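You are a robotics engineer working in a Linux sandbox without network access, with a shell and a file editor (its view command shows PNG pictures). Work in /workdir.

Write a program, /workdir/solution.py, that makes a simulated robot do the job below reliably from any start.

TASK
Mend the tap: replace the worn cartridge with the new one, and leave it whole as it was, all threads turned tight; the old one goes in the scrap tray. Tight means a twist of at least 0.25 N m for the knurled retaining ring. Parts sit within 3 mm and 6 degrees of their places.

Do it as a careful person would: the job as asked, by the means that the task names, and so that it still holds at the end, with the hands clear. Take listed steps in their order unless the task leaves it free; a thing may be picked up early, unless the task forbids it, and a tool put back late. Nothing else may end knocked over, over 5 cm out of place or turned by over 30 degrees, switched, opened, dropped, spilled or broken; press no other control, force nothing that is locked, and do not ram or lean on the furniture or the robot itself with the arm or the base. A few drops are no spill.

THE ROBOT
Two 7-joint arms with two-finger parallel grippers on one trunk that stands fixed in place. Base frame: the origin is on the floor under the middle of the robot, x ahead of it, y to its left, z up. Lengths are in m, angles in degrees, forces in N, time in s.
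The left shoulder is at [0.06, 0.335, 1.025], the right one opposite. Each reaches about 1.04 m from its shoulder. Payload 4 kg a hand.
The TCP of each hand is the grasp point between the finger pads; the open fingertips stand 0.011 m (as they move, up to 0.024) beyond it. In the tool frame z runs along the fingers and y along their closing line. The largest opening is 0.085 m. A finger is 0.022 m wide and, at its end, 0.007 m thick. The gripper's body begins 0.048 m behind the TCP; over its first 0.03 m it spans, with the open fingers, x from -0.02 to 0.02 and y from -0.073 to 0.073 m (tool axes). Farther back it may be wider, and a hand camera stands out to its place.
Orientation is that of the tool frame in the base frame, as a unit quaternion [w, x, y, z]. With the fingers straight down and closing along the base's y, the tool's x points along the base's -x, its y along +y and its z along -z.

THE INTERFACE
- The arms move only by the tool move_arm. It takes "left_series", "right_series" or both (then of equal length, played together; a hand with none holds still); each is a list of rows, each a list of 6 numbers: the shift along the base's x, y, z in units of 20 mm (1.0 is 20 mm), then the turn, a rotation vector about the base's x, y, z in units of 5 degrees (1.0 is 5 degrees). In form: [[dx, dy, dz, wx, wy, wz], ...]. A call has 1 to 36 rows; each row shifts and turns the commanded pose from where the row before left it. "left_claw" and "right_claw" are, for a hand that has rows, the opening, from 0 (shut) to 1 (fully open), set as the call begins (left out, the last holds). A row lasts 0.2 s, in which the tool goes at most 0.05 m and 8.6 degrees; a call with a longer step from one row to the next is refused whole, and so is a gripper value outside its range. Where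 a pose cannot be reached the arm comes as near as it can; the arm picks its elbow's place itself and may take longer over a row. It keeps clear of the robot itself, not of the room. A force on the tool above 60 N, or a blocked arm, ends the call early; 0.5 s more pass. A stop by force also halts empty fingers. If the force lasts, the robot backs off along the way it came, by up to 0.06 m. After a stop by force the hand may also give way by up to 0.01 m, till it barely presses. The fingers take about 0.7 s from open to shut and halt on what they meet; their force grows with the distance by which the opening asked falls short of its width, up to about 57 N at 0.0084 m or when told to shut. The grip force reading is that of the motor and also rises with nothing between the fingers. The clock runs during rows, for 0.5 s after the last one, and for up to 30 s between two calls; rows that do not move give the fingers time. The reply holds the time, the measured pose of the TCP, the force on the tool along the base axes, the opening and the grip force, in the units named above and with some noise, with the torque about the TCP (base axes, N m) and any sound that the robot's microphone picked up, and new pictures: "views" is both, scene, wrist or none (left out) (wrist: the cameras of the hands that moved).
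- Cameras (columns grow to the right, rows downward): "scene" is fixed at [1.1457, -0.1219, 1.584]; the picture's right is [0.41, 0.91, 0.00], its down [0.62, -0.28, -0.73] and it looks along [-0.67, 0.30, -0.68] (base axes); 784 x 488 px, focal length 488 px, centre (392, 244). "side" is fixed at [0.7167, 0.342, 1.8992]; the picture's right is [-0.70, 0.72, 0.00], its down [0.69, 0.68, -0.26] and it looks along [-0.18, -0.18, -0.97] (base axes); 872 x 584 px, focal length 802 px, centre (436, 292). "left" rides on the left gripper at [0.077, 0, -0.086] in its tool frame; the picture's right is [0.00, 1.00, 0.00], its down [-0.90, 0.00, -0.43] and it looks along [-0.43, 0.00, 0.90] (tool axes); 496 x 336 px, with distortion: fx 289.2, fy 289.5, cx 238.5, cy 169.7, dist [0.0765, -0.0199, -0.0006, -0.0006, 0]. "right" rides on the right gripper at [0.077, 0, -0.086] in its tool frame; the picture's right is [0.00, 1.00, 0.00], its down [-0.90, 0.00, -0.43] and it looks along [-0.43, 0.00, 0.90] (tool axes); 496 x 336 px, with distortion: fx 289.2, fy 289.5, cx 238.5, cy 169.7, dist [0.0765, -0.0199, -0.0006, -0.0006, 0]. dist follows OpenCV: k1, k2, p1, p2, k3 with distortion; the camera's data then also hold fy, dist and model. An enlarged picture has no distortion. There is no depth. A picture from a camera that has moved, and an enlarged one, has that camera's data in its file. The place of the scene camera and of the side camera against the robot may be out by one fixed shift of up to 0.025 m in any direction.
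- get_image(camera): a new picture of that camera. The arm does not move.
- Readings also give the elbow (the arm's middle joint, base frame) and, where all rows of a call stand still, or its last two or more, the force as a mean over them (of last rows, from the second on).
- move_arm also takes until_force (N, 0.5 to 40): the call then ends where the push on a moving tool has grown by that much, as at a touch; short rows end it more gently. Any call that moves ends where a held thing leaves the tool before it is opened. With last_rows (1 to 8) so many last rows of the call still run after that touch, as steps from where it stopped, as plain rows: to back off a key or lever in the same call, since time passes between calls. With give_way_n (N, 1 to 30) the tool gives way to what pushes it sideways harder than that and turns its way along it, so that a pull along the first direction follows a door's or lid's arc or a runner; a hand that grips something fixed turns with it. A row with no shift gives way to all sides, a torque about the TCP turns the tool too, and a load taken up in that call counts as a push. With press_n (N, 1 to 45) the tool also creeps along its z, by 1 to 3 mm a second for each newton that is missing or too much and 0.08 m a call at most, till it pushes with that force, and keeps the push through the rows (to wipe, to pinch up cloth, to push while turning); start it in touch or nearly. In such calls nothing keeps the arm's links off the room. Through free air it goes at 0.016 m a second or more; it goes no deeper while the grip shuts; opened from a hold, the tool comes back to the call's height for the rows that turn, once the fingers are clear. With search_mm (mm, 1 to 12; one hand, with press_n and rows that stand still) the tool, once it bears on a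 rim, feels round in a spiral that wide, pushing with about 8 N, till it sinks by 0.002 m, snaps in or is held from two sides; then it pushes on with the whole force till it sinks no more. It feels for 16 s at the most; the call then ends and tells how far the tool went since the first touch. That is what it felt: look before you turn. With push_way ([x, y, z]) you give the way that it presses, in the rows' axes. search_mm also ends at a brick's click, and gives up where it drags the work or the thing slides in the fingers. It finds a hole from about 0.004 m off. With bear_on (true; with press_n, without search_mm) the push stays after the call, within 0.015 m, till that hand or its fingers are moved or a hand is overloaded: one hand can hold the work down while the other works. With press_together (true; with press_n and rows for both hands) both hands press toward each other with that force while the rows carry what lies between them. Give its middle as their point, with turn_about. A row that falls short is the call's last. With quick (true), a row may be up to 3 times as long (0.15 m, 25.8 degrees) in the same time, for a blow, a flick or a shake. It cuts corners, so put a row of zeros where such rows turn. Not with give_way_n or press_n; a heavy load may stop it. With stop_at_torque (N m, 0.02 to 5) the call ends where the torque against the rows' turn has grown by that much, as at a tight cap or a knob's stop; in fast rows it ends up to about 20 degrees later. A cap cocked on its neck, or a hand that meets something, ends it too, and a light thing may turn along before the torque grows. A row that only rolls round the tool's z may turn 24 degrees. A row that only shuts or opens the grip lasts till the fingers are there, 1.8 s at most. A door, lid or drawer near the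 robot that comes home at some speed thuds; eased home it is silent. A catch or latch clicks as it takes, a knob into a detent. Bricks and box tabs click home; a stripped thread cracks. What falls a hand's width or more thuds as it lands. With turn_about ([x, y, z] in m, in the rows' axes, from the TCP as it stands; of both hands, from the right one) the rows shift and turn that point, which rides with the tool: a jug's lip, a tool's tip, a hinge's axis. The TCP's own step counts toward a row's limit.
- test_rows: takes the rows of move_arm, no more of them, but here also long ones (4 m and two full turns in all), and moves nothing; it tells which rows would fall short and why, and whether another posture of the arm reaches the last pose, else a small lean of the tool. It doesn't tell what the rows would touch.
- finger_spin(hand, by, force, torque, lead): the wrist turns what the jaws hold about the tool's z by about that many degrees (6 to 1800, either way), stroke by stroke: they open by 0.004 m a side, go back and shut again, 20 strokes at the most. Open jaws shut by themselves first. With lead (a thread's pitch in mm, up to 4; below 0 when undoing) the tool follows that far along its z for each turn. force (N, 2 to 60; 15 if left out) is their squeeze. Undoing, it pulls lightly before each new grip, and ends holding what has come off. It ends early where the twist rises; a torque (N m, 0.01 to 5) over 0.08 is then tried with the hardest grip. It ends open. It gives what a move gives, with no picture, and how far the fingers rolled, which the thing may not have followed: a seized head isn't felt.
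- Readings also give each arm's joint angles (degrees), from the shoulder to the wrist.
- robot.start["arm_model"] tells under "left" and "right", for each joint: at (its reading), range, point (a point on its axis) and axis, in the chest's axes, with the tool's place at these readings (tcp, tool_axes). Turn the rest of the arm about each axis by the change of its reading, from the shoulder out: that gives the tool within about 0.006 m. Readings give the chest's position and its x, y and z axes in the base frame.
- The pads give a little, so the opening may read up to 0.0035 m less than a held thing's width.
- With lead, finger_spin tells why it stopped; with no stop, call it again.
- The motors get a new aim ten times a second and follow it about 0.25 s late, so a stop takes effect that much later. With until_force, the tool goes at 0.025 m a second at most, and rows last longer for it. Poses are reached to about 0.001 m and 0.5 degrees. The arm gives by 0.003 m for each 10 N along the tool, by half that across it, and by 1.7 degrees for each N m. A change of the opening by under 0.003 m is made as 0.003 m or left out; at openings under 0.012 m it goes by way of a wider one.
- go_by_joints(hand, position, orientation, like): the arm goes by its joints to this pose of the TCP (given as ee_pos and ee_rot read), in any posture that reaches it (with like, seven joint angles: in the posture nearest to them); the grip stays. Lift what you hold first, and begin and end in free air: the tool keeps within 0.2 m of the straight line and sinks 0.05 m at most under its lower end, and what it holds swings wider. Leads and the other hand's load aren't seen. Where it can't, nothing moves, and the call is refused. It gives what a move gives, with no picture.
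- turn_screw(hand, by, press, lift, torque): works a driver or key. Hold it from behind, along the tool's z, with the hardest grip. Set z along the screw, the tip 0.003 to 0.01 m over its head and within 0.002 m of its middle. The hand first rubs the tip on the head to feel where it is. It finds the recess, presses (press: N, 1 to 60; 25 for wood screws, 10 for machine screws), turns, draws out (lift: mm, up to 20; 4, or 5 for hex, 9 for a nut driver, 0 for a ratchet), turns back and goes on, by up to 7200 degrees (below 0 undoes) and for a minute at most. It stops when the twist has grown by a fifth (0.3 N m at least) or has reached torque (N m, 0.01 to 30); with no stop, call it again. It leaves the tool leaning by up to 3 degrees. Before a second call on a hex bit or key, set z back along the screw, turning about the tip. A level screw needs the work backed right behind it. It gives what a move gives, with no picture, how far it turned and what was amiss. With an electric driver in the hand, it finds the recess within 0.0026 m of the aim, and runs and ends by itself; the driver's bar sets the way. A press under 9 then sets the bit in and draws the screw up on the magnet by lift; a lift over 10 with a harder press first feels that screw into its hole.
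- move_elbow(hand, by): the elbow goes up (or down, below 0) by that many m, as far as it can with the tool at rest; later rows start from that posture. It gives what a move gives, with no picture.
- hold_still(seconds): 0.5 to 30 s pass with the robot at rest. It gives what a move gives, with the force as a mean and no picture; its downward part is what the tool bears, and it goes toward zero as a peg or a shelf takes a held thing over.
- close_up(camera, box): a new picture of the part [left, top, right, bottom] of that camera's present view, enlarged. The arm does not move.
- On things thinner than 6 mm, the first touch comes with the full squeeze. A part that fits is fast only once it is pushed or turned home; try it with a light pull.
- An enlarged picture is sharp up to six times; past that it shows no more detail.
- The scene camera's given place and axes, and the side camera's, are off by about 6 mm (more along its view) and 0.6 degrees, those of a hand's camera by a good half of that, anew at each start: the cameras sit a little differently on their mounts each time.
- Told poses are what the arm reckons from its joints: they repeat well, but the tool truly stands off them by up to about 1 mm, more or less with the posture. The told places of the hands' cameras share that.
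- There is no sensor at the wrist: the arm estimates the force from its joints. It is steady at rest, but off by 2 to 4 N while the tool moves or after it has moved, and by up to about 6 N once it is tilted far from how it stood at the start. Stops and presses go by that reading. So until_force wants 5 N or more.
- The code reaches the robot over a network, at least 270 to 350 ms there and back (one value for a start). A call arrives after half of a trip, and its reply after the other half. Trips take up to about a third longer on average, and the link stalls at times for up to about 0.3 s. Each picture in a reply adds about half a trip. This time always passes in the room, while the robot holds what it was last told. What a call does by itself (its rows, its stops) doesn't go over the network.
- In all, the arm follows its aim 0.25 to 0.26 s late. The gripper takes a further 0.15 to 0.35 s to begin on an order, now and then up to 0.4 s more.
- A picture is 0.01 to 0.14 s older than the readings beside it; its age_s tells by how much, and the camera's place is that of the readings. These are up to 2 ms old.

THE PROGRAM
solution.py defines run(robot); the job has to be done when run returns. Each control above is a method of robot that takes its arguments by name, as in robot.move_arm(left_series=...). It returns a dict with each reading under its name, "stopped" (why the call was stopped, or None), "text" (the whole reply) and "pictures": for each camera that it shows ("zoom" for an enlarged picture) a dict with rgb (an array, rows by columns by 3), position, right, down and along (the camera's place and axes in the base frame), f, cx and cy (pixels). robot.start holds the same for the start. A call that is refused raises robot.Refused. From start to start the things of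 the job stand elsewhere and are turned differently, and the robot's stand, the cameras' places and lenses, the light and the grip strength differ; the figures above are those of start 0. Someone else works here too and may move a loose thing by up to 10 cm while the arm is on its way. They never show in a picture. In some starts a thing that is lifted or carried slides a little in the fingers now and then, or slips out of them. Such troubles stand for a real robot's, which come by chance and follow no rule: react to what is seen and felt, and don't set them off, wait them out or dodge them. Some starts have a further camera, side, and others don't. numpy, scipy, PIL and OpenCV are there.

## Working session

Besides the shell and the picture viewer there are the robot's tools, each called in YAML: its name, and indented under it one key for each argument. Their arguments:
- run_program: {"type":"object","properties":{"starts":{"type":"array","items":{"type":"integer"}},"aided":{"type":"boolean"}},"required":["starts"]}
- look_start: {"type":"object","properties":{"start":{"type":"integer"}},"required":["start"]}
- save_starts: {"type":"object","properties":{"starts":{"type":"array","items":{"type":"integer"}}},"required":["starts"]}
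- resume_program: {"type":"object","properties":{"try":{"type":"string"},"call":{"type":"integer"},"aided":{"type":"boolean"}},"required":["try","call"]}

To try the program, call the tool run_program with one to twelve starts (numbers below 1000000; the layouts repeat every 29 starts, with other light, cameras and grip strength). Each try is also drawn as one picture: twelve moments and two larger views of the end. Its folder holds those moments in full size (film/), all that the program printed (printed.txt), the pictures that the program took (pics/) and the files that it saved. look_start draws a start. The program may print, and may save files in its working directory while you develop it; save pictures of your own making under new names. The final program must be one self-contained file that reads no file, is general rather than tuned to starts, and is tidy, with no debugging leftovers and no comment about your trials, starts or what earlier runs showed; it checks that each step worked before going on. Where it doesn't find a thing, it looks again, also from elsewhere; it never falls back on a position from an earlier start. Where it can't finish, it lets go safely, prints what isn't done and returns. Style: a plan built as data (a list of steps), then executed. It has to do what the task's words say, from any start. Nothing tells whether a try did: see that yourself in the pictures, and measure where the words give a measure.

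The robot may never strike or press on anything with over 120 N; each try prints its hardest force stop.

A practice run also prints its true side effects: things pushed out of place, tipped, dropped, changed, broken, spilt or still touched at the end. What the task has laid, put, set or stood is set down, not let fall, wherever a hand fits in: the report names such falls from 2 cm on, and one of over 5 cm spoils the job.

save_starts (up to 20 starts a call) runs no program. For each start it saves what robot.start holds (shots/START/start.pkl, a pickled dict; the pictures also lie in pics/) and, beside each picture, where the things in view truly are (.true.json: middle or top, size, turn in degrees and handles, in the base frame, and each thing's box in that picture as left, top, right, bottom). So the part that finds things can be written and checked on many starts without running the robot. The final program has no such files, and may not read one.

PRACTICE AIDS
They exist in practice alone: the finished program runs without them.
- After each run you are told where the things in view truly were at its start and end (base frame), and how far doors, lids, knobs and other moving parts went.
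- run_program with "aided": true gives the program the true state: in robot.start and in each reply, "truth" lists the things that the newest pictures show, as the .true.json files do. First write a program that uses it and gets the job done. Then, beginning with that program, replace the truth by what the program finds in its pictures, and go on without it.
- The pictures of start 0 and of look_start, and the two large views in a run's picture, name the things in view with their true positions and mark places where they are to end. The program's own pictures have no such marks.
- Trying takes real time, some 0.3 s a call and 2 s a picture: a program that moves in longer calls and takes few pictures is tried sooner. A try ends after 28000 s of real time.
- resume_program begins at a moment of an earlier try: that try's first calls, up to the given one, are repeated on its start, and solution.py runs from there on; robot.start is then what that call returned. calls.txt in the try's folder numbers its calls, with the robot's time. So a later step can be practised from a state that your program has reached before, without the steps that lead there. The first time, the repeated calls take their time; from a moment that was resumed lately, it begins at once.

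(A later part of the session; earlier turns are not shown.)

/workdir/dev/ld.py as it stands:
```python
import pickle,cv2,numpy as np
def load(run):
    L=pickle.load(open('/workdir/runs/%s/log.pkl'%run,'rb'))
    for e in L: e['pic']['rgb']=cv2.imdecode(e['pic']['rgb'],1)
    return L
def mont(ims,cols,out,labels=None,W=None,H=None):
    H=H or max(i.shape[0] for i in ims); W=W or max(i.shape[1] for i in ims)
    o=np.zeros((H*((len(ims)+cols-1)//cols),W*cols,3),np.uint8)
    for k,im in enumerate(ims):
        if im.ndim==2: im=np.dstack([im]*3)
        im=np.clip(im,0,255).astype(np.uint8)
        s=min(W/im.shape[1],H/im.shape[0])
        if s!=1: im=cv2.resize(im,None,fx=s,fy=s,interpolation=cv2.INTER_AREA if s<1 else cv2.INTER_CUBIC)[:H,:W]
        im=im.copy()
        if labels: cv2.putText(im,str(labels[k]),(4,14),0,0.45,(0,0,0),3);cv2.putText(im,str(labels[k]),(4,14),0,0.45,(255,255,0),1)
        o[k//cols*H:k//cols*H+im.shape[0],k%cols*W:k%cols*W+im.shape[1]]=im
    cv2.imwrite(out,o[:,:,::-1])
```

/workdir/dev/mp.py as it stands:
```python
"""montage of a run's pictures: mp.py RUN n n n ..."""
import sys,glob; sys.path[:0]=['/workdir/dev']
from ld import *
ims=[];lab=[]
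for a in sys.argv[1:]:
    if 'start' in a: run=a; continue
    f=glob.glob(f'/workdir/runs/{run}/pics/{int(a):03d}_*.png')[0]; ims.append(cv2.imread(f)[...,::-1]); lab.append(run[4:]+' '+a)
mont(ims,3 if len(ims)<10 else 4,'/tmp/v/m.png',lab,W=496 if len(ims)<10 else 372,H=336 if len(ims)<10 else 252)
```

run_program:
  starts: [3005,4000,4001,4002,4003,4004,4005,4006,4007,4008,4009,4010]

```text
start 3005: the program ran to its end; ended at 718 s after 319 calls; force stops 0; side effects: none; picture: runs/064_start3005/film.png
truly, at the start (base frame, m): new cartridge middle [0.471, -0.06, 0.885], turned -63.0 degrees; knurled retaining ring middle [0.545, 0.22, 0.962], turned -90.0 degrees; mixer handle middle [0.545, 0.241, 0.991], turned -90.0 degrees; mixer tap scrap top [0.54, 0.049, 0.854], turned 1.0 degrees; scrap tray middle [0.54, 0.049, 0.864], turned 1.0 degrees; mixer tap middle [0.53, 0.271, 0.912], turned -90.0 degrees
truly, at the end (base frame, m): new cartridge middle [0.546, 0.219, 0.963], turned 47.0 degrees; knurled retaining ring middle [0.546, 0.22, 0.962], turned -85.0 degrees; mixer handle middle [0.545, 0.241, 0.991], turned -88.0 degrees; worn cartridge middle [0.542, 0.052, 0.89], turned -108.0 degrees; mixer tap scrap top [0.54, 0.049, 0.854], turned 1.0 degrees; water hammer damper middle [0.49, 0.655, 0.896], turned -90.0 degrees
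truly, parts that move: handles drawer slides from 0 (shut) to 359 (open) mm: 0 at the start, 0 to 0 on the way, 0 at the end; appliance tester switch turns from 0 (shut) to 24 (open) degrees: -0 at the start, -0 to -0 on the way, -0 at the end; vice jaw slides from 0 (shut) to 60 (open) mm: 30 at the start, 30 to 30 on the way, 30 at the end; appliance test button slides from 0 (shut) to 4 (open) mm: -0 at the start, -0 to -0 on the way, -0 at the end; vice handle turns from 0 (shut) to 3600 (open) degrees: 1800 at the start, 1800 to 1800 on the way, 1800 at the end; heat gun switch turns from 0 (shut) to 24 (open) degrees: -0 at the start, -0 to -0 on the way, -0 at the end; abrasives drawer slides from 0 (shut) to 359 (open) mm: 0 at the start, 0 to 0 on the way, 0 at the end
done: find the tap
done: measure the tap
done: find the new cartridge and the scrap tray
done: pull the handle off
done: unscrew the ring
done: put the worn cartridge in the scrap tray
done: put the new cartridge in
done: set the ring on
done: screw the ring down
the ring holds a twist of 0.52 N m
done: tighten the ring
set the handle on: it slipped out of the fingers
done: set the handle on
done: press the handle home
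done: take the hands clear

start 4000: the program ran to its end; ended at 662 s after 299 calls; force stops 0; side effects: none; picture: runs/064_start4000/film.png
truly, at the start (base frame, m): new cartridge middle [0.388, -0.037, 0.885], turned -97.0 degrees; knurled retaining ring middle [0.612, 0.053, 0.962], turned -135.0 degrees; mixer handle middle [0.626, 0.068, 0.991], turned -135.0 degrees; mixer tap scrap top [0.466, -0.123, 0.854], turned -141.0 degrees; scrap tray middle [0.466, -0.123, 0.864], turned -141.0 degrees; vice jaw middle [0.53, -0.347, 0.931], slid to 0.03 (shut 0.0, open 0.06); vice handle middle [0.471, -0.406, 0.925], turned to 1800.0 degrees (shut 0.0, open 3600.0); mixer tap middle [0.637, 0.1, 0.912], turned -135.0 degrees; flat pencil middle [0.673, -0.078, 0.853], turned -127.0 degrees
truly, at the end (base frame, m): new cartridge middle [0.611, 0.053, 0.963], turned -117.0 degrees; knurled retaining ring middle [0.612, 0.053, 0.962], turned -142.0 degrees; mixer handle middle [0.627, 0.068, 0.991], turned -134.0 degrees; worn cartridge middle [0.469, -0.122, 0.89], turned -157.0 degrees; mixer tap scrap top [0.466, -0.123, 0.854], turned -141.0 degrees; vice handle middle [0.471, -0.406, 0.925], turned to 1800.0 degrees (shut 0.0, open 3600.0); vice jaw middle [0.53, -0.347, 0.931], slid to 0.03 (shut 0.0, open 0.06)
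truly, parts that move: vice jaw slides from 0 (shut) to 60 (open) mm: 30 at the start, 30 to 30 on the way, 30 at the end; vice handle turns from 0 (shut) to 3600 (open) degrees: 1800 at the start, 1800 to 1800 on the way, 1800 at the end; handles drawer slides from 0 (shut) to 359 (open) mm: 0 at the start, 0 to 0 on the way, 0 at the end; appliance tester switch turns from 0 (shut) to 24 (open) degrees: -0 at the start, -0 to -0 on the way, -0 at the end; appliance test button slides from 0 (shut) to 4 (open) mm: -0 at the start, -0 to -0 on the way, -0 at the end; abrasives drawer slides from 0 (shut) to 359 (open) mm: 0 at the start, 0 to 0 on the way, 0 at the end
done: find the tap
done: measure the tap
done: find the new cartridge and the scrap tray
done: pull the handle off
done: unscrew the ring
done: put the worn cartridge in the scrap tray
done: put the new cartridge in
done: set the ring on
done: screw the ring down
the ring holds a twist of 0.48 N m
done: tighten the ring
done: set the handle on
done: press the handle home
done: take the hands clear

start 4001: the program ran to its end; ended at 619 s after 288 calls; force stops 0; side effects: none; picture: runs/064_start4001/film.png
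truly, at the start (base frame, m): new cartridge middle [0.58, -0.507, 0.885], turned 171.0 degrees; knurled retaining ring middle [0.645, -0.38, 0.962], turned -90.0 degrees; mixer handle middle [0.645, -0.359, 0.991], turned -90.0 degrees; mixer tap scrap top [0.637, -0.624, 0.854], turned -87.0 degrees; water hammer damper middle [0.59, 0.055, 0.896], turned -90.0 degrees; damper holder middle [0.59, 0.055, 0.858], turned -90.0 degrees; green handwheel middle [0.585, 0.128, 0.861], turned -90.0 degrees; scrap tray middle [0.637, -0.624, 0.864], turned -87.0 degrees; mixer tap middle [0.63, -0.329, 0.912], turned -90.0 degrees
truly, at the end (base frame, m): new cartridge middle [0.646, -0.38, 0.963], turned -177.0 degrees; knurled retaining ring middle [0.645, -0.38, 0.962], turned -82.0 degrees; mixer handle middle [0.645, -0.359, 0.991], turned -90.0 degrees; worn cartridge middle [0.64, -0.623, 0.89], turned -111.0 degrees; mixer tap scrap top [0.637, -0.624, 0.854], turned -87.0 degrees
truly, parts that move: handles drawer slides from 0 (shut) to 359 (open) mm: 0 at the start, 0 to 0 on the way, 0 at the end; vice jaw slides from 0 (shut) to 60 (open) mm: 30 at the start, 30 to 30 on the way, 30 at the end; appliance tester switch turns from 0 (shut) to 24 (open) degrees: -0 at the start, -0 to -0 on the way, -0 at the end; appliance test button slides from 0 (shut) to 4 (open) mm: -0 at the start, -0 to -0 on the way, -0 at the end; vice handle turns from 0 (shut) to 3600 (open) degrees: 1800 at the start, 1800 to 1800 on the way, 1800 at the end; heat gun switch turns from 0 (shut) to 24 (open) degrees: -0 at the start, -0 to -0 on the way, -0 at the end; abrasives drawer slides from 0 (shut) to 359 (open) mm: 0 at the start, 0 to 0 on the way, 0 at the end
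done: find the tap
done: measure the tap
done: find the new cartridge and the scrap tray
done: pull the handle off
done: unscrew the ring
done: put the worn cartridge in the scrap tray
done: put the new cartridge in
done: set the ring on
done: screw the ring down
the ring holds a twist of 0.50 N m
done: tighten the ring
done: set the handle on
done: press the handle home
done: take the hands clear

start 4002: the program ran to its end; ended at 750 s after 338 calls; force stops 0; side effects: none; picture: runs/064_start4002/film.png
truly, at the start (base frame, m): new cartridge middle [0.637, 0.143, 0.885], turned -108.0 degrees; knurled retaining ring middle [0.583, 0.329, 0.962], turned -45.0 degrees; mixer handle middle [0.569, 0.344, 0.991], turned -45.0 degrees; mixer tap scrap top [0.829, 0.176, 0.854], turned -53.0 degrees; mixer tap middle [0.537, 0.354, 0.912], turned -45.0 degrees; water hammer damper middle [0.237, 0.598, 0.896], turned -45.0 degrees; spotlight with spliced lead middle [0.588, 0.545, 0.88], turned -41.0 degrees; damper holder middle [0.237, 0.598, 0.858], turned -45.0 degrees
truly, at the end (base frame, m): new cartridge middle [0.584, 0.329, 0.963], turned -108.0 degrees; knurled retaining ring middle [0.584, 0.329, 0.962], turned -46.0 degrees; mixer handle middle [0.569, 0.344, 0.991], turned -46.0 degrees; worn cartridge middle [0.832, 0.18, 0.89], turned -55.0 degrees; mixer tap scrap top [0.829, 0.176, 0.854], turned -53.0 degrees; water hammer damper middle [0.237, 0.598, 0.896], turned -45.0 degrees; damper holder middle [0.237, 0.598, 0.858], turned -45.0 degrees; stop end middle [0.286, 0.682, 0.866], turned -45.0 degrees; green handwheel middle [0.182, 0.646, 0.861], turned -45.0 degrees; appliance valve middle [0.238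, 0.721, 0.881], turned -20.0 degrees; spotlight with spliced lead middle [0.588, 0.545, 0.88], turned -41.0 degrees
truly, parts that move: handles drawer slides from 0 (shut) to 359 (open) mm: 0 at the start, 0 to 0 on the way, 0 at the end; appliance tester switch turns from 0 (shut) to 24 (open) degrees: -0 at the start, -0 to -0 on the way, -0 at the end; vice jaw slides from 0 (shut) to 60 (open) mm: 30 at the start, 30 to 30 on the way, 30 at the end; vice handle turns from 0 (shut) to 3600 (open) degrees: 1800 at the start, 1800 to 1800 on the way, 1800 at the end; appliance test button slides from 0 (shut) to 4 (open) mm: -0 at the start, -0 to -0 on the way, -0 at the end; wedges drawer slides from 0 (shut) to 133 (open) mm: 0 at the start, 0 to 0 on the way, 0 at the end; fuses drawer slides from 0 (shut) to 133 (open) mm: 0 at the start, 0 to 0 on the way, 0 at the end; heat gun switch turns from 0 (shut) to 24 (open) degrees: -0 at the start, -0 to -0 on the way, -0 at the end
done: find the tap
done: measure the tap
done: find the new cartridge and the scrap tray
done: pull the handle off
done: unscrew the ring
done: put the worn cartridge in the scrap tray
done: put the new cartridge in
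done: set the ring on
done: screw the ring down
the ring holds a twist of 0.52 N m
done: tighten the ring
set the handle on: the handle is no longer where it was seen
done: set the handle on
done: press the handle home
done: take the hands clear

start 4003: the program ran to its end; ended at 654 s after 288 calls; force stops 0; side effects: none; picture: runs/064_start4003/film.png
truly, at the start (base frame, m): new cartridge middle [0.634, 0.036, 0.885], turned 162.0 degrees; knurled retaining ring middle [0.545, 0.22, 0.962], turned -90.0 degrees; mixer handle middle [0.545, 0.241, 0.991], turned -90.0 degrees; mixer tap scrap top [0.49, -0.005, 0.854], turned 117.0 degrees; scrap tray middle [0.49, -0.005, 0.864], turned 117.0 degrees; mixer tap middle [0.53, 0.271, 0.912], turned -90.0 degrees; vice jaw middle [0.77, -0.121, 0.931], slid to 0.03 (shut 0.0, open 0.06); spotlight with spliced lead middle [0.701, 0.369, 0.88], turned -86.0 degrees; water hammer damper middle [0.49, 0.655, 0.896], turned -90.0 degrees; flat pencil middle [0.681, 0.171, 0.853], turned -82.0 degrees; vice handle middle [0.77, -0.204, 0.925], turned to 1800.0 degrees (shut 0.0, open 3600.0); damper holder middle [0.49, 0.655, 0.858], turned -90.0 degrees
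truly, at the end (base frame, m): new cartridge middle [0.546, 0.22, 0.963], turned 133.0 degrees; knurled retaining ring middle [0.546, 0.22, 0.962], turned -92.0 degrees; mixer handle middle [0.546, 0.241, 0.991], turned -90.0 degrees; worn cartridge middle [0.492, -0.004, 0.89], turned -115.0 degrees; mixer tap scrap top [0.49, -0.005, 0.854], turned 117.0 degrees
truly, parts that move: vice jaw slides from 0 (shut) to 60 (open) mm: 30 at the start, 30 to 30 on the way, 30 at the end; vice handle turns from 0 (shut) to 3600 (open) degrees: 1800 at the start, 1800 to 1800 on the way, 1800 at the end; handles drawer slides from 0 (shut) to 359 (open) mm: 0 at the start, 0 to 0 on the way, 0 at the end; appliance tester switch turns from 0 (shut) to 24 (open) degrees: -0 at the start, -0 to -0 on the way, -0 at the end; appliance test button slides from 0 (shut) to 4 (open) mm: -0 at the start, -0 to -0 on the way, -0 at the end; heat gun switch turns from 0 (shut) to 24 (open) degrees: -0 at the start, -0 to -0 on the way, -0 at the end; abrasives drawer slides from 0 (shut) to 359 (open) mm: 0 at the start, 0 to 0 on the way, 0 at the end
done: find the tap
done: measure the tap
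done: find the new cartridge and the scrap tray
done: pull the handle off
done: unscrew the ring
done: put the worn cartridge in the scrap tray
done: put the new cartridge in
done: set the ring on
done: screw the ring down
the ring holds a twist of 0.51 N m
done: tighten the ring
done: set the handle on
done: press the handle home
done: take the hands clear

start 4004: the program ran to its end; ended at 720 s after 326 calls; force stops 0; side effects: none; picture: runs/064_start4004/film.png
truly, at the start (base frame, m): new cartridge middle [0.347, -0.186, 0.885], turned -13.0 degrees; knurled retaining ring middle [0.541, -0.088, 0.962], turned -135.0 degrees; mixer handle middle [0.556, -0.073, 0.991], turned -135.0 degrees; mixer tap scrap top [0.39, -0.299, 0.854], turned -134.0 degrees; mixer tap middle [0.567, -0.041, 0.912], turned -135.0 degrees; scrap tray middle [0.39, -0.299, 0.864], turned -134.0 degrees; vice jaw middle [0.459, -0.489, 0.931], slid to 0.03 (shut 0.0, open 0.06); vice handle middle [0.4, -0.547, 0.925], turned to 1800.0 degrees (shut 0.0, open 3600.0); flat pencil middle [0.603, -0.219, 0.853], turned -127.0 degrees
truly, at the end (base frame, m): new cartridge middle [0.541, -0.089, 0.963], turned 16.0 degrees; knurled retaining ring middle [0.541, -0.089, 0.962], turned 171.0 degrees; mixer handle middle [0.555, -0.074, 0.991], turned -134.0 degrees; worn cartridge middle [0.391, -0.297, 0.89], turned -155.0 degrees; mixer tap scrap top [0.39, -0.299, 0.854], turned -134.0 degrees; vice handle middle [0.4, -0.547, 0.925], turned to 1800.0 degrees (shut 0.0, open 3600.0); vice jaw middle [0.459, -0.489, 0.931], slid to 0.03 (shut 0.0, open 0.06); scrap tray middle [0.39, -0.299, 0.864], turned -134.0 degrees
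truly, parts that move: vice jaw slides from 0 (shut) to 60 (open) mm: 30 at the start, 30 to 30 on the way, 30 at the end; vice handle turns from 0 (shut) to 3600 (open) degrees: 1800 at the start, 1800 to 1800 on the way, 1800 at the end; handles drawer slides from 0 (shut) to 359 (open) mm: 0 at the start, 0 to 0 on the way, 0 at the end; wedges drawer slides from 0 (shut) to 133 (open) mm: 0 at the start, 0 to 0 on the way, 0 at the end; spares drawer slides from 0 (shut) to 133 (open) mm: 0 at the start, 0 to 0 on the way, 0 at the end; tester socket left switch turns from 0 (shut) to 24 (open) degrees: 24 at the start, 24 to 24 on the way, 24 at the end; appliance test button slides from 0 (shut) to 4 (open) mm: -0 at the start, -0 to -0 on the way, -0 at the end; appliance tester switch turns from 0 (shut) to 24 (open) degrees: -0 at the start, -0 to -0 on the way, -0 at the end
done: find the tap
done: measure the tap
done: find the new cartridge and the scrap tray
done: pull the handle off
done: unscrew the ring
done: put the worn cartridge in the scrap tray
done: put the new cartridge in
set the ring on: the ring is no longer where it was seen
done: set the ring on
done: screw the ring down
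the ring holds a twist of 0.58 N m
done: tighten the ring
done: set the handle on
done: press the handle home
done: take the hands clear

start 4005: the program ran to its end; ended at 793 s after 348 calls; force stops 0; side effects: none; picture: runs/064_start4005/film.png
truly, at the start (base frame, m): new cartridge middle [0.452, 0.021, 0.885], turned 20.0 degrees; knurled retaining ring middle [0.612, 0.053, 0.962], turned -135.0 degrees; mixer handle middle [0.626, 0.068, 0.991], turned -135.0 degrees; mixer tap scrap top [0.464, -0.136, 0.854], turned -155.0 degrees; scrap tray middle [0.464, -0.136, 0.864], turned -155.0 degrees; vice jaw middle [0.53, -0.347, 0.931], slid to 0.03 (shut 0.0, open 0.06); vice handle middle [0.471, -0.406, 0.925], turned to 1800.0 degrees (shut 0.0, open 3600.0); mixer tap middle [0.637, 0.1, 0.912], turned -135.0 degrees
truly, at the end (base frame, m): new cartridge middle [0.612, 0.053, 0.963], turned 28.0 degrees; knurled retaining ring middle [0.612, 0.053, 0.962], turned 49.0 degrees; mixer handle middle [0.626, 0.068, 0.991], turned -134.0 degrees; worn cartridge middle [0.466, -0.134, 0.89], turned -157.0 degrees; mixer tap scrap top [0.464, -0.136, 0.854], turned -155.0 degrees; vice handle middle [0.471, -0.406, 0.925], turned to 1800.0 degrees (shut 0.0, open 3600.0); vice jaw middle [0.53, -0.347, 0.931], slid to 0.03 (shut 0.0, open 0.06)
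truly, parts that move: vice jaw slides from 0 (shut) to 60 (open) mm: 30 at the start, 30 to 30 on the way, 30 at the end; vice handle turns from 0 (shut) to 3600 (open) degrees: 1800 at the start, 1800 to 1800 on the way, 1800 at the end; handles drawer slides from 0 (shut) to 359 (open) mm: 0 at the start, 0 to 0 on the way, 0 at the end; appliance tester switch turns from 0 (shut) to 24 (open) degrees: -0 at the start, -0 to -0 on the way, -0 at the end; appliance test button slides from 0 (shut) to 4 (open) mm: -0 at the start, -0 to -0 on the way, -0 at the end; abrasives drawer slides from 0 (shut) to 359 (open) mm: 0 at the start, 0 to 0 on the way, 0 at the end
done: find the tap
done: measure the tap
done: find the new cartridge and the scrap tray
done: pull the handle off
done: unscrew the ring
done: put the worn cartridge in the scrap tray
done: put the new cartridge in
set the ring on: the ring is no longer where it was seen
done: set the ring on
done: screw the ring down
the ring holds a twist of 0.60 N m
done: tighten the ring
done: set the handle on
done: press the handle home
done: take the hands clear

start 4006: the program ran to its end; ended at 629 s after 284 calls; force stops 0; side effects: none; picture: runs/064_start4006/film.png
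truly, at the start (base frame, m): new cartridge middle [0.352, -0.096, 0.885], turned -146.0 degrees; knurled retaining ring middle [0.612, 0.053, 0.962], turned -135.0 degrees; mixer handle middle [0.626, 0.068, 0.991], turned -135.0 degrees; mixer tap scrap top [0.471, -0.112, 0.854], turned -140.0 degrees; scrap tray middle [0.471, -0.112, 0.864], turned -140.0 degrees; vice jaw middle [0.529, -0.347, 0.931], slid to 0.03 (shut 0.0, open 0.06); vice handle middle [0.471, -0.406, 0.925], turned to 1800.0 degrees (shut 0.0, open 3600.0); mixer tap middle [0.637, 0.1, 0.912], turned -135.0 degrees
truly, at the end (base frame, m): new cartridge middle [0.612, 0.053, 0.963], turned -175.0 degrees; knurled retaining ring middle [0.612, 0.053, 0.962], turned -153.0 degrees; mixer handle middle [0.627, 0.068, 0.991], turned -134.0 degrees; worn cartridge middle [0.473, -0.109, 0.89], turned -155.0 degrees; mixer tap scrap top [0.471, -0.112, 0.854], turned -140.0 degrees; vice handle middle [0.471, -0.406, 0.925], turned to 1800.0 degrees (shut 0.0, open 3600.0); vice jaw middle [0.529, -0.347, 0.931], slid to 0.03 (shut 0.0, open 0.06)
truly, parts that move: vice jaw slides from 0 (shut) to 60 (open) mm: 30 at the start, 30 to 30 on the way, 30 at the end; vice handle turns from 0 (shut) to 3600 (open) degrees: 1800 at the start, 1800 to 1800 on the way, 1800 at the end; appliance tester switch turns from 0 (shut) to 24 (open) degrees: -0 at the start, -0 to -0 on the way, -0 at the end; appliance test button slides from 0 (shut) to 4 (open) mm: -0 at the start, -0 to -0 on the way, -0 at the end; abrasives drawer slides from 0 (shut) to 359 (open) mm: 0 at the start, 0 to 0 on the way, 0 at the end
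done: find the tap
done: measure the tap
done: find the new cartridge and the scrap tray
done: pull the handle off
done: unscrew the ring
done: put the worn cartridge in the scrap tray
done: put the new cartridge in
done: set the ring on
done: screw the ring down
the ring holds a twist of 0.57 N m
done: tighten the ring
done: set the handle on
done: press the handle home
done: take the hands clear

start 4007: the program ran to its end; ended at 1101 s after 476 calls; force stops 0; side effects: none; picture: runs/064_start4007/film.png
truly, at the start (base frame, m): new cartridge middle [0.505, -0.028, 0.885], turned -85.0 degrees; knurled retaining ring middle [0.545, 0.12, 0.962], turned -90.0 degrees; mixer handle middle [0.545, 0.141, 0.991], turned -90.0 degrees; mixer tap scrap top [0.584, -0.14, 0.854], turned -89.0 degrees; mixer tap middle [0.53, 0.171, 0.912], turned -90.0 degrees; scrap tray middle [0.584, -0.14, 0.864], turned -89.0 degrees
truly, at the end (base frame, m): new cartridge middle [0.546, 0.12, 0.963], turned -49.0 degrees; knurled retaining ring middle [0.545, 0.12, 0.962], turned -153.0 degrees; mixer handle middle [0.545, 0.141, 0.991], turned -90.0 degrees; worn cartridge middle [0.587, -0.138, 0.89], turned -107.0 degrees; mixer tap scrap top [0.584, -0.14, 0.854], turned -89.0 degrees; water hammer damper middle [0.49, 0.555, 0.896], turned -90.0 degrees; damper holder middle [0.49, 0.555, 0.858], turned -90.0 degrees; green handwheel middle [0.485, 0.628, 0.861], turned -90.0 degrees
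truly, parts that move: handles drawer slides from 0 (shut) to 359 (open) mm: 0 at the start, 0 to 0 on the way, 0 at the end; appliance tester switch turns from 0 (shut) to 24 (open) degrees: -0 at the start, -0 to -0 on the way, -0 at the end; vice jaw slides from 0 (shut) to 60 (open) mm: 30 at the start, 30 to 30 on the way, 30 at the end; appliance test button slides from 0 (shut) to 4 (open) mm: -0 at the start, -0 to -0 on the way, -0 at the end; vice handle turns from 0 (shut) to 3600 (open) degrees: 1800 at the start, 1800 to 1800 on the way, 1800 at the end; heat gun switch turns from 0 (shut) to 24 (open) degrees: -0 at the start, -0 to -0 on the way, -0 at the end; abrasives drawer slides from 0 (shut) to 359 (open) mm: 0 at the start, 0 to 0 on the way, 0 at the end; palm sander switch turns from 0 (shut) to 24 (open) degrees: 0 at the start, 0 to 0 on the way, 0 at the end
done: find the tap
done: measure the tap
done: find the new cartridge and the scrap tray
done: pull the handle off
done: unscrew the ring
done: put the worn cartridge in the scrap tray
done: put the new cartridge in
set the ring on: the fingers have missed the ring
done: set the ring on
done: screw the ring down
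the ring holds a twist of 0.57 N m
done: tighten the ring
set the handle on: it slipped out of the fingers
done: set the handle on
done: press the handle home
done: take the hands clear

start 4008: the program ran to its end; ended at 670 s after 297 calls; force stops 0; side effects: none; picture: runs/064_start4008/film.png
truly, at the start (base frame, m): new cartridge middle [0.554, 0.126, 0.885], turned 150.0 degrees; knurled retaining ring middle [0.595, 0.27, 0.962], turned -90.0 degrees; mixer handle middle [0.595, 0.291, 0.991], turned -90.0 degrees; mixer tap scrap top [0.596, 0.015, 0.854], turned -82.0 degrees; scrap tray middle [0.596, 0.015, 0.864], turned -82.0 degrees; mixer tap middle [0.58, 0.321, 0.912], turned -90.0 degrees; vice jaw middle [0.82, -0.071, 0.931], slid to 0.03 (shut 0.0, open 0.06); vice handle middle [0.82, -0.154, 0.925], turned to 1800.0 degrees (shut 0.0, open 3600.0); water hammer damper middle [0.54, 0.705, 0.896], turned -90.0 degrees
truly, at the end (base frame, m): new cartridge middle [0.596, 0.269, 0.963], turned 142.0 degrees; knurled retaining ring middle [0.595, 0.27, 0.962], turned -91.0 degrees; mixer handle middle [0.595, 0.291, 0.991], turned -89.0 degrees; worn cartridge middle [0.6, 0.017, 0.89], turned -111.0 degrees; mixer tap scrap top [0.596, 0.015, 0.854], turned -82.0 degrees
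truly, parts that move: vice jaw slides from 0 (shut) to 60 (open) mm: 30 at the start, 30 to 30 on the way, 30 at the end; vice handle turns from 0 (shut) to 3600 (open) degrees: 1800 at the start, 1800 to 1800 on the way, 1800 at the end; handles drawer slides from 0 (shut) to 359 (open) mm: 0 at the start, 0 to 0 on the way, 0 at the end; appliance tester switch turns from 0 (shut) to 24 (open) degrees: -0 at the start, -0 to -0 on the way, -0 at the end; appliance test button slides from 0 (shut) to 4 (open) mm: -0 at the start, -0 to -0 on the way, -0 at the end; heat gun switch turns from 0 (shut) to 24 (open) degrees: -0 at the start, -0 to -0 on the way, -0 at the end; abrasives drawer slides from 0 (shut) to 359 (open) mm: 0 at the start, 0 to 0 on the way, 0 at the end
done: find the tap
done: measure the tap
done: find the new cartridge and the scrap tray
done: pull the handle off
done: unscrew the ring
done: put the worn cartridge in the scrap tray
done: put the new cartridge in
done: set the ring on
done: screw the ring down
the ring holds a twist of 0.47 N m
done: tighten the ring
done: set the handle on
done: press the handle home
done: take the hands clear

start 4009: the program ran to its end; ended at 736 s after 330 calls; force stops 0; side effects: none; picture: runs/064_start4009/film.png
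truly, at the start (base frame, m): new cartridge middle [0.466, 0.052, 0.885], turned -52.0 degrees; knurled retaining ring middle [0.612, 0.124, 0.962], turned -135.0 degrees; mixer handle middle [0.626, 0.139, 0.991], turned -135.0 degrees; mixer tap scrap top [0.402, -0.032, 0.854], turned -141.0 degrees; scrap tray middle [0.402, -0.032, 0.864], turned -141.0 degrees; vice jaw middle [0.529, -0.277, 0.931], slid to 0.03 (shut 0.0, open 0.06); vice handle middle [0.471, -0.335, 0.925], turned to 1800.0 degrees (shut 0.0, open 3600.0); mixer tap middle [0.637, 0.171, 0.912], turned -135.0 degrees
truly, at the end (base frame, m): new cartridge middle [0.61, 0.124, 0.963], turned -76.0 degrees; knurled retaining ring middle [0.611, 0.124, 0.962], turned -67.0 degrees; mixer handle middle [0.626, 0.139, 0.991], turned -136.0 degrees; worn cartridge middle [0.405, -0.029, 0.89], turned -161.0 degrees; mixer tap scrap top [0.402, -0.032, 0.854], turned -141.0 degrees; vice handle middle [0.471, -0.335, 0.925], turned to 1800.0 degrees (shut 0.0, open 3600.0); vice jaw middle [0.529, -0.277, 0.931], slid to 0.03 (shut 0.0, open 0.06)
truly, parts that move: vice jaw slides from 0 (shut) to 60 (open) mm: 30 at the start, 30 to 30 on the way, 30 at the end; vice handle turns from 0 (shut) to 3600 (open) degrees: 1800 at the start, 1800 to 1800 on the way, 1800 at the end; heat gun switch turns from 0 (shut) to 24 (open) degrees: -0 at the start, -0 to -0 on the way, -0 at the end; appliance test button slides from 0 (shut) to 4 (open) mm: -0 at the start, -0 to -0 on the way, -0 at the end; appliance tester switch turns from 0 (shut) to 24 (open) degrees: -0 at the start, -0 to -0 on the way, -0 at the end
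done: find the tap
done: measure the tap
done: find the new cartridge and the scrap tray
done: pull the handle off
done: unscrew the ring
done: put the worn cartridge in the scrap tray
done: put the new cartridge in
done: set the ring on
done: screw the ring down
the ring holds a twist of 0.51 N m
done: tighten the ring
done: set the handle on
done: press the handle home
done: take the hands clear

start 4010: the program ran to its end; ended at 743 s after 325 calls; force stops 0; side effects: none; picture: runs/064_start4010/film.png
truly, at the start (base frame, m): new cartridge middle [0.479, 0.098, 0.885], turned -163.0 degrees; knurled retaining ring middle [0.545, 0.22, 0.962], turned -90.0 degrees; mixer handle middle [0.545, 0.241, 0.991], turned -90.0 degrees; mixer tap scrap top [0.577, -0.049, 0.854], turned -99.0 degrees; scrap tray middle [0.577, -0.049, 0.864], turned -99.0 degrees; mixer tap middle [0.53, 0.271, 0.912], turned -90.0 degrees; vice jaw middle [0.77, -0.121, 0.931], slid to 0.03 (shut 0.0, open 0.06); flat pencil middle [0.681, 0.171, 0.853], turned -82.0 degrees; vice handle middle [0.77, -0.204, 0.925], turned to 1800.0 degrees (shut 0.0, open 3600.0)
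truly, at the end (base frame, m): new cartridge middle [0.545, 0.22, 0.963], turned -166.0 degrees; knurled retaining ring middle [0.545, 0.22, 0.962], turned -86.0 degrees; mixer handle middle [0.545, 0.241, 0.991], turned -89.0 degrees; worn cartridge middle [0.58, -0.048, 0.89], turned -115.0 degrees; mixer tap scrap top [0.577, -0.049, 0.854], turned -99.0 degrees; water hammer damper middle [0.49, 0.655, 0.896], turned -90.0 degrees
truly, parts that move: vice jaw slides from 0 (shut) to 60 (open) mm: 30 at the start, 30 to 30 on the way, 30 at the end; vice handle turns from 0 (shut) to 3600 (open) degrees: 1800 at the start, 1800 to 1800 on the way, 1800 at the end; handles drawer slides from 0 (shut) to 359 (open) mm: 0 at the start, 0 to 0 on the way, 0 at the end; appliance tester switch turns from 0 (shut) to 24 (open) degrees: -0 at the start, -0 to -0 on the way, -0 at the end; appliance test button slides from 0 (shut) to 4 (open) mm: -0 at the start, -0 to -0 on the way, -0 at the end; heat gun switch turns from 0 (shut) to 24 (open) degrees: -0 at the start, -0 to -0 on the way, -0 at the end; abrasives drawer slides from 0 (shut) to 359 (open) mm: 0 at the start, 0 to 0 on the way, 0 at the end
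done: find the tap
done: measure the tap
done: find the new cartridge and the scrap tray
done: pull the handle off
done: unscrew the ring
done: put the worn cartridge in the scrap tray
done: put the new cartridge in
set the ring on: it slipped out of the fingers
done: set the ring on
done: screw the ring down
the ring holds a twist of 0.53 N m
done: tighten the ring
done: set the handle on
done: press the handle home
done: take the hands clear
```

View /workdir/runs/064_start4007/film.png

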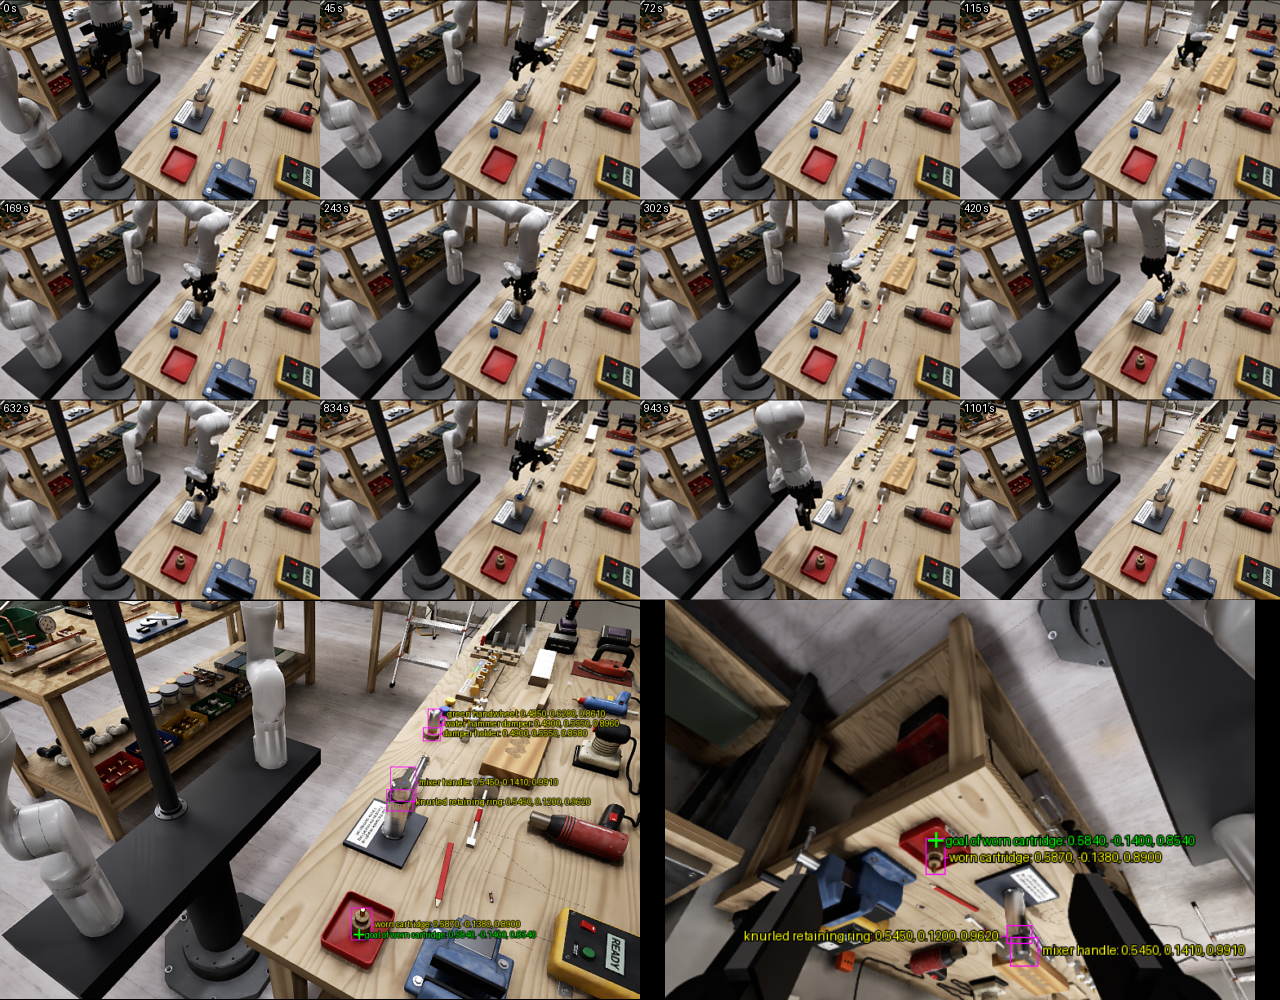

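```bash
cd /workdir; ls runs/064_start4007/pics | grep png | sed 's/.png//; s/_right/r/; s/_left/l/; s/_zoom/z/' | sort -n | tr '\n' ' ' | cut -c250-900; df -h /workdir | tail -1
```

```text
197z 205l 206z 208l 209z 212l 213z 224l 225z 227l 229l 231l 234l 236l 238l 240l 242l 244l 247l 249l 251l 254l 255z 258l 259z 261l 262z 265l 266z 276l 277z 285l 286z 288l 289z 304l 305z 321l 322z 324l 325z 328l 329z 339l 341l 344l 346l 349l 351l 353l 355l 357l 359l 361l 363l 366l 367z 369l 370z 372l 373z 376l 377z 386l 395l 396z 398l 400l 403l 405l 408l 410l 412l 414l 416l 418l 420l 422l 425l 426z 428l 429z 431l 432z 435l 436z 438l 439z 441l 442z 446l 447z 449l 450z 452l 453z 456l 457z 466l 477l 478z 481l 482z 491l 492z 500l 501z 503l 504z 525l 526z 
/dev/vda        252G   12G   70G  14% /
```

```bash
cd /workdir; python3 dev/mp.py 064_start4007 208 209 212 213 224 225
```

```text
(no output)
```

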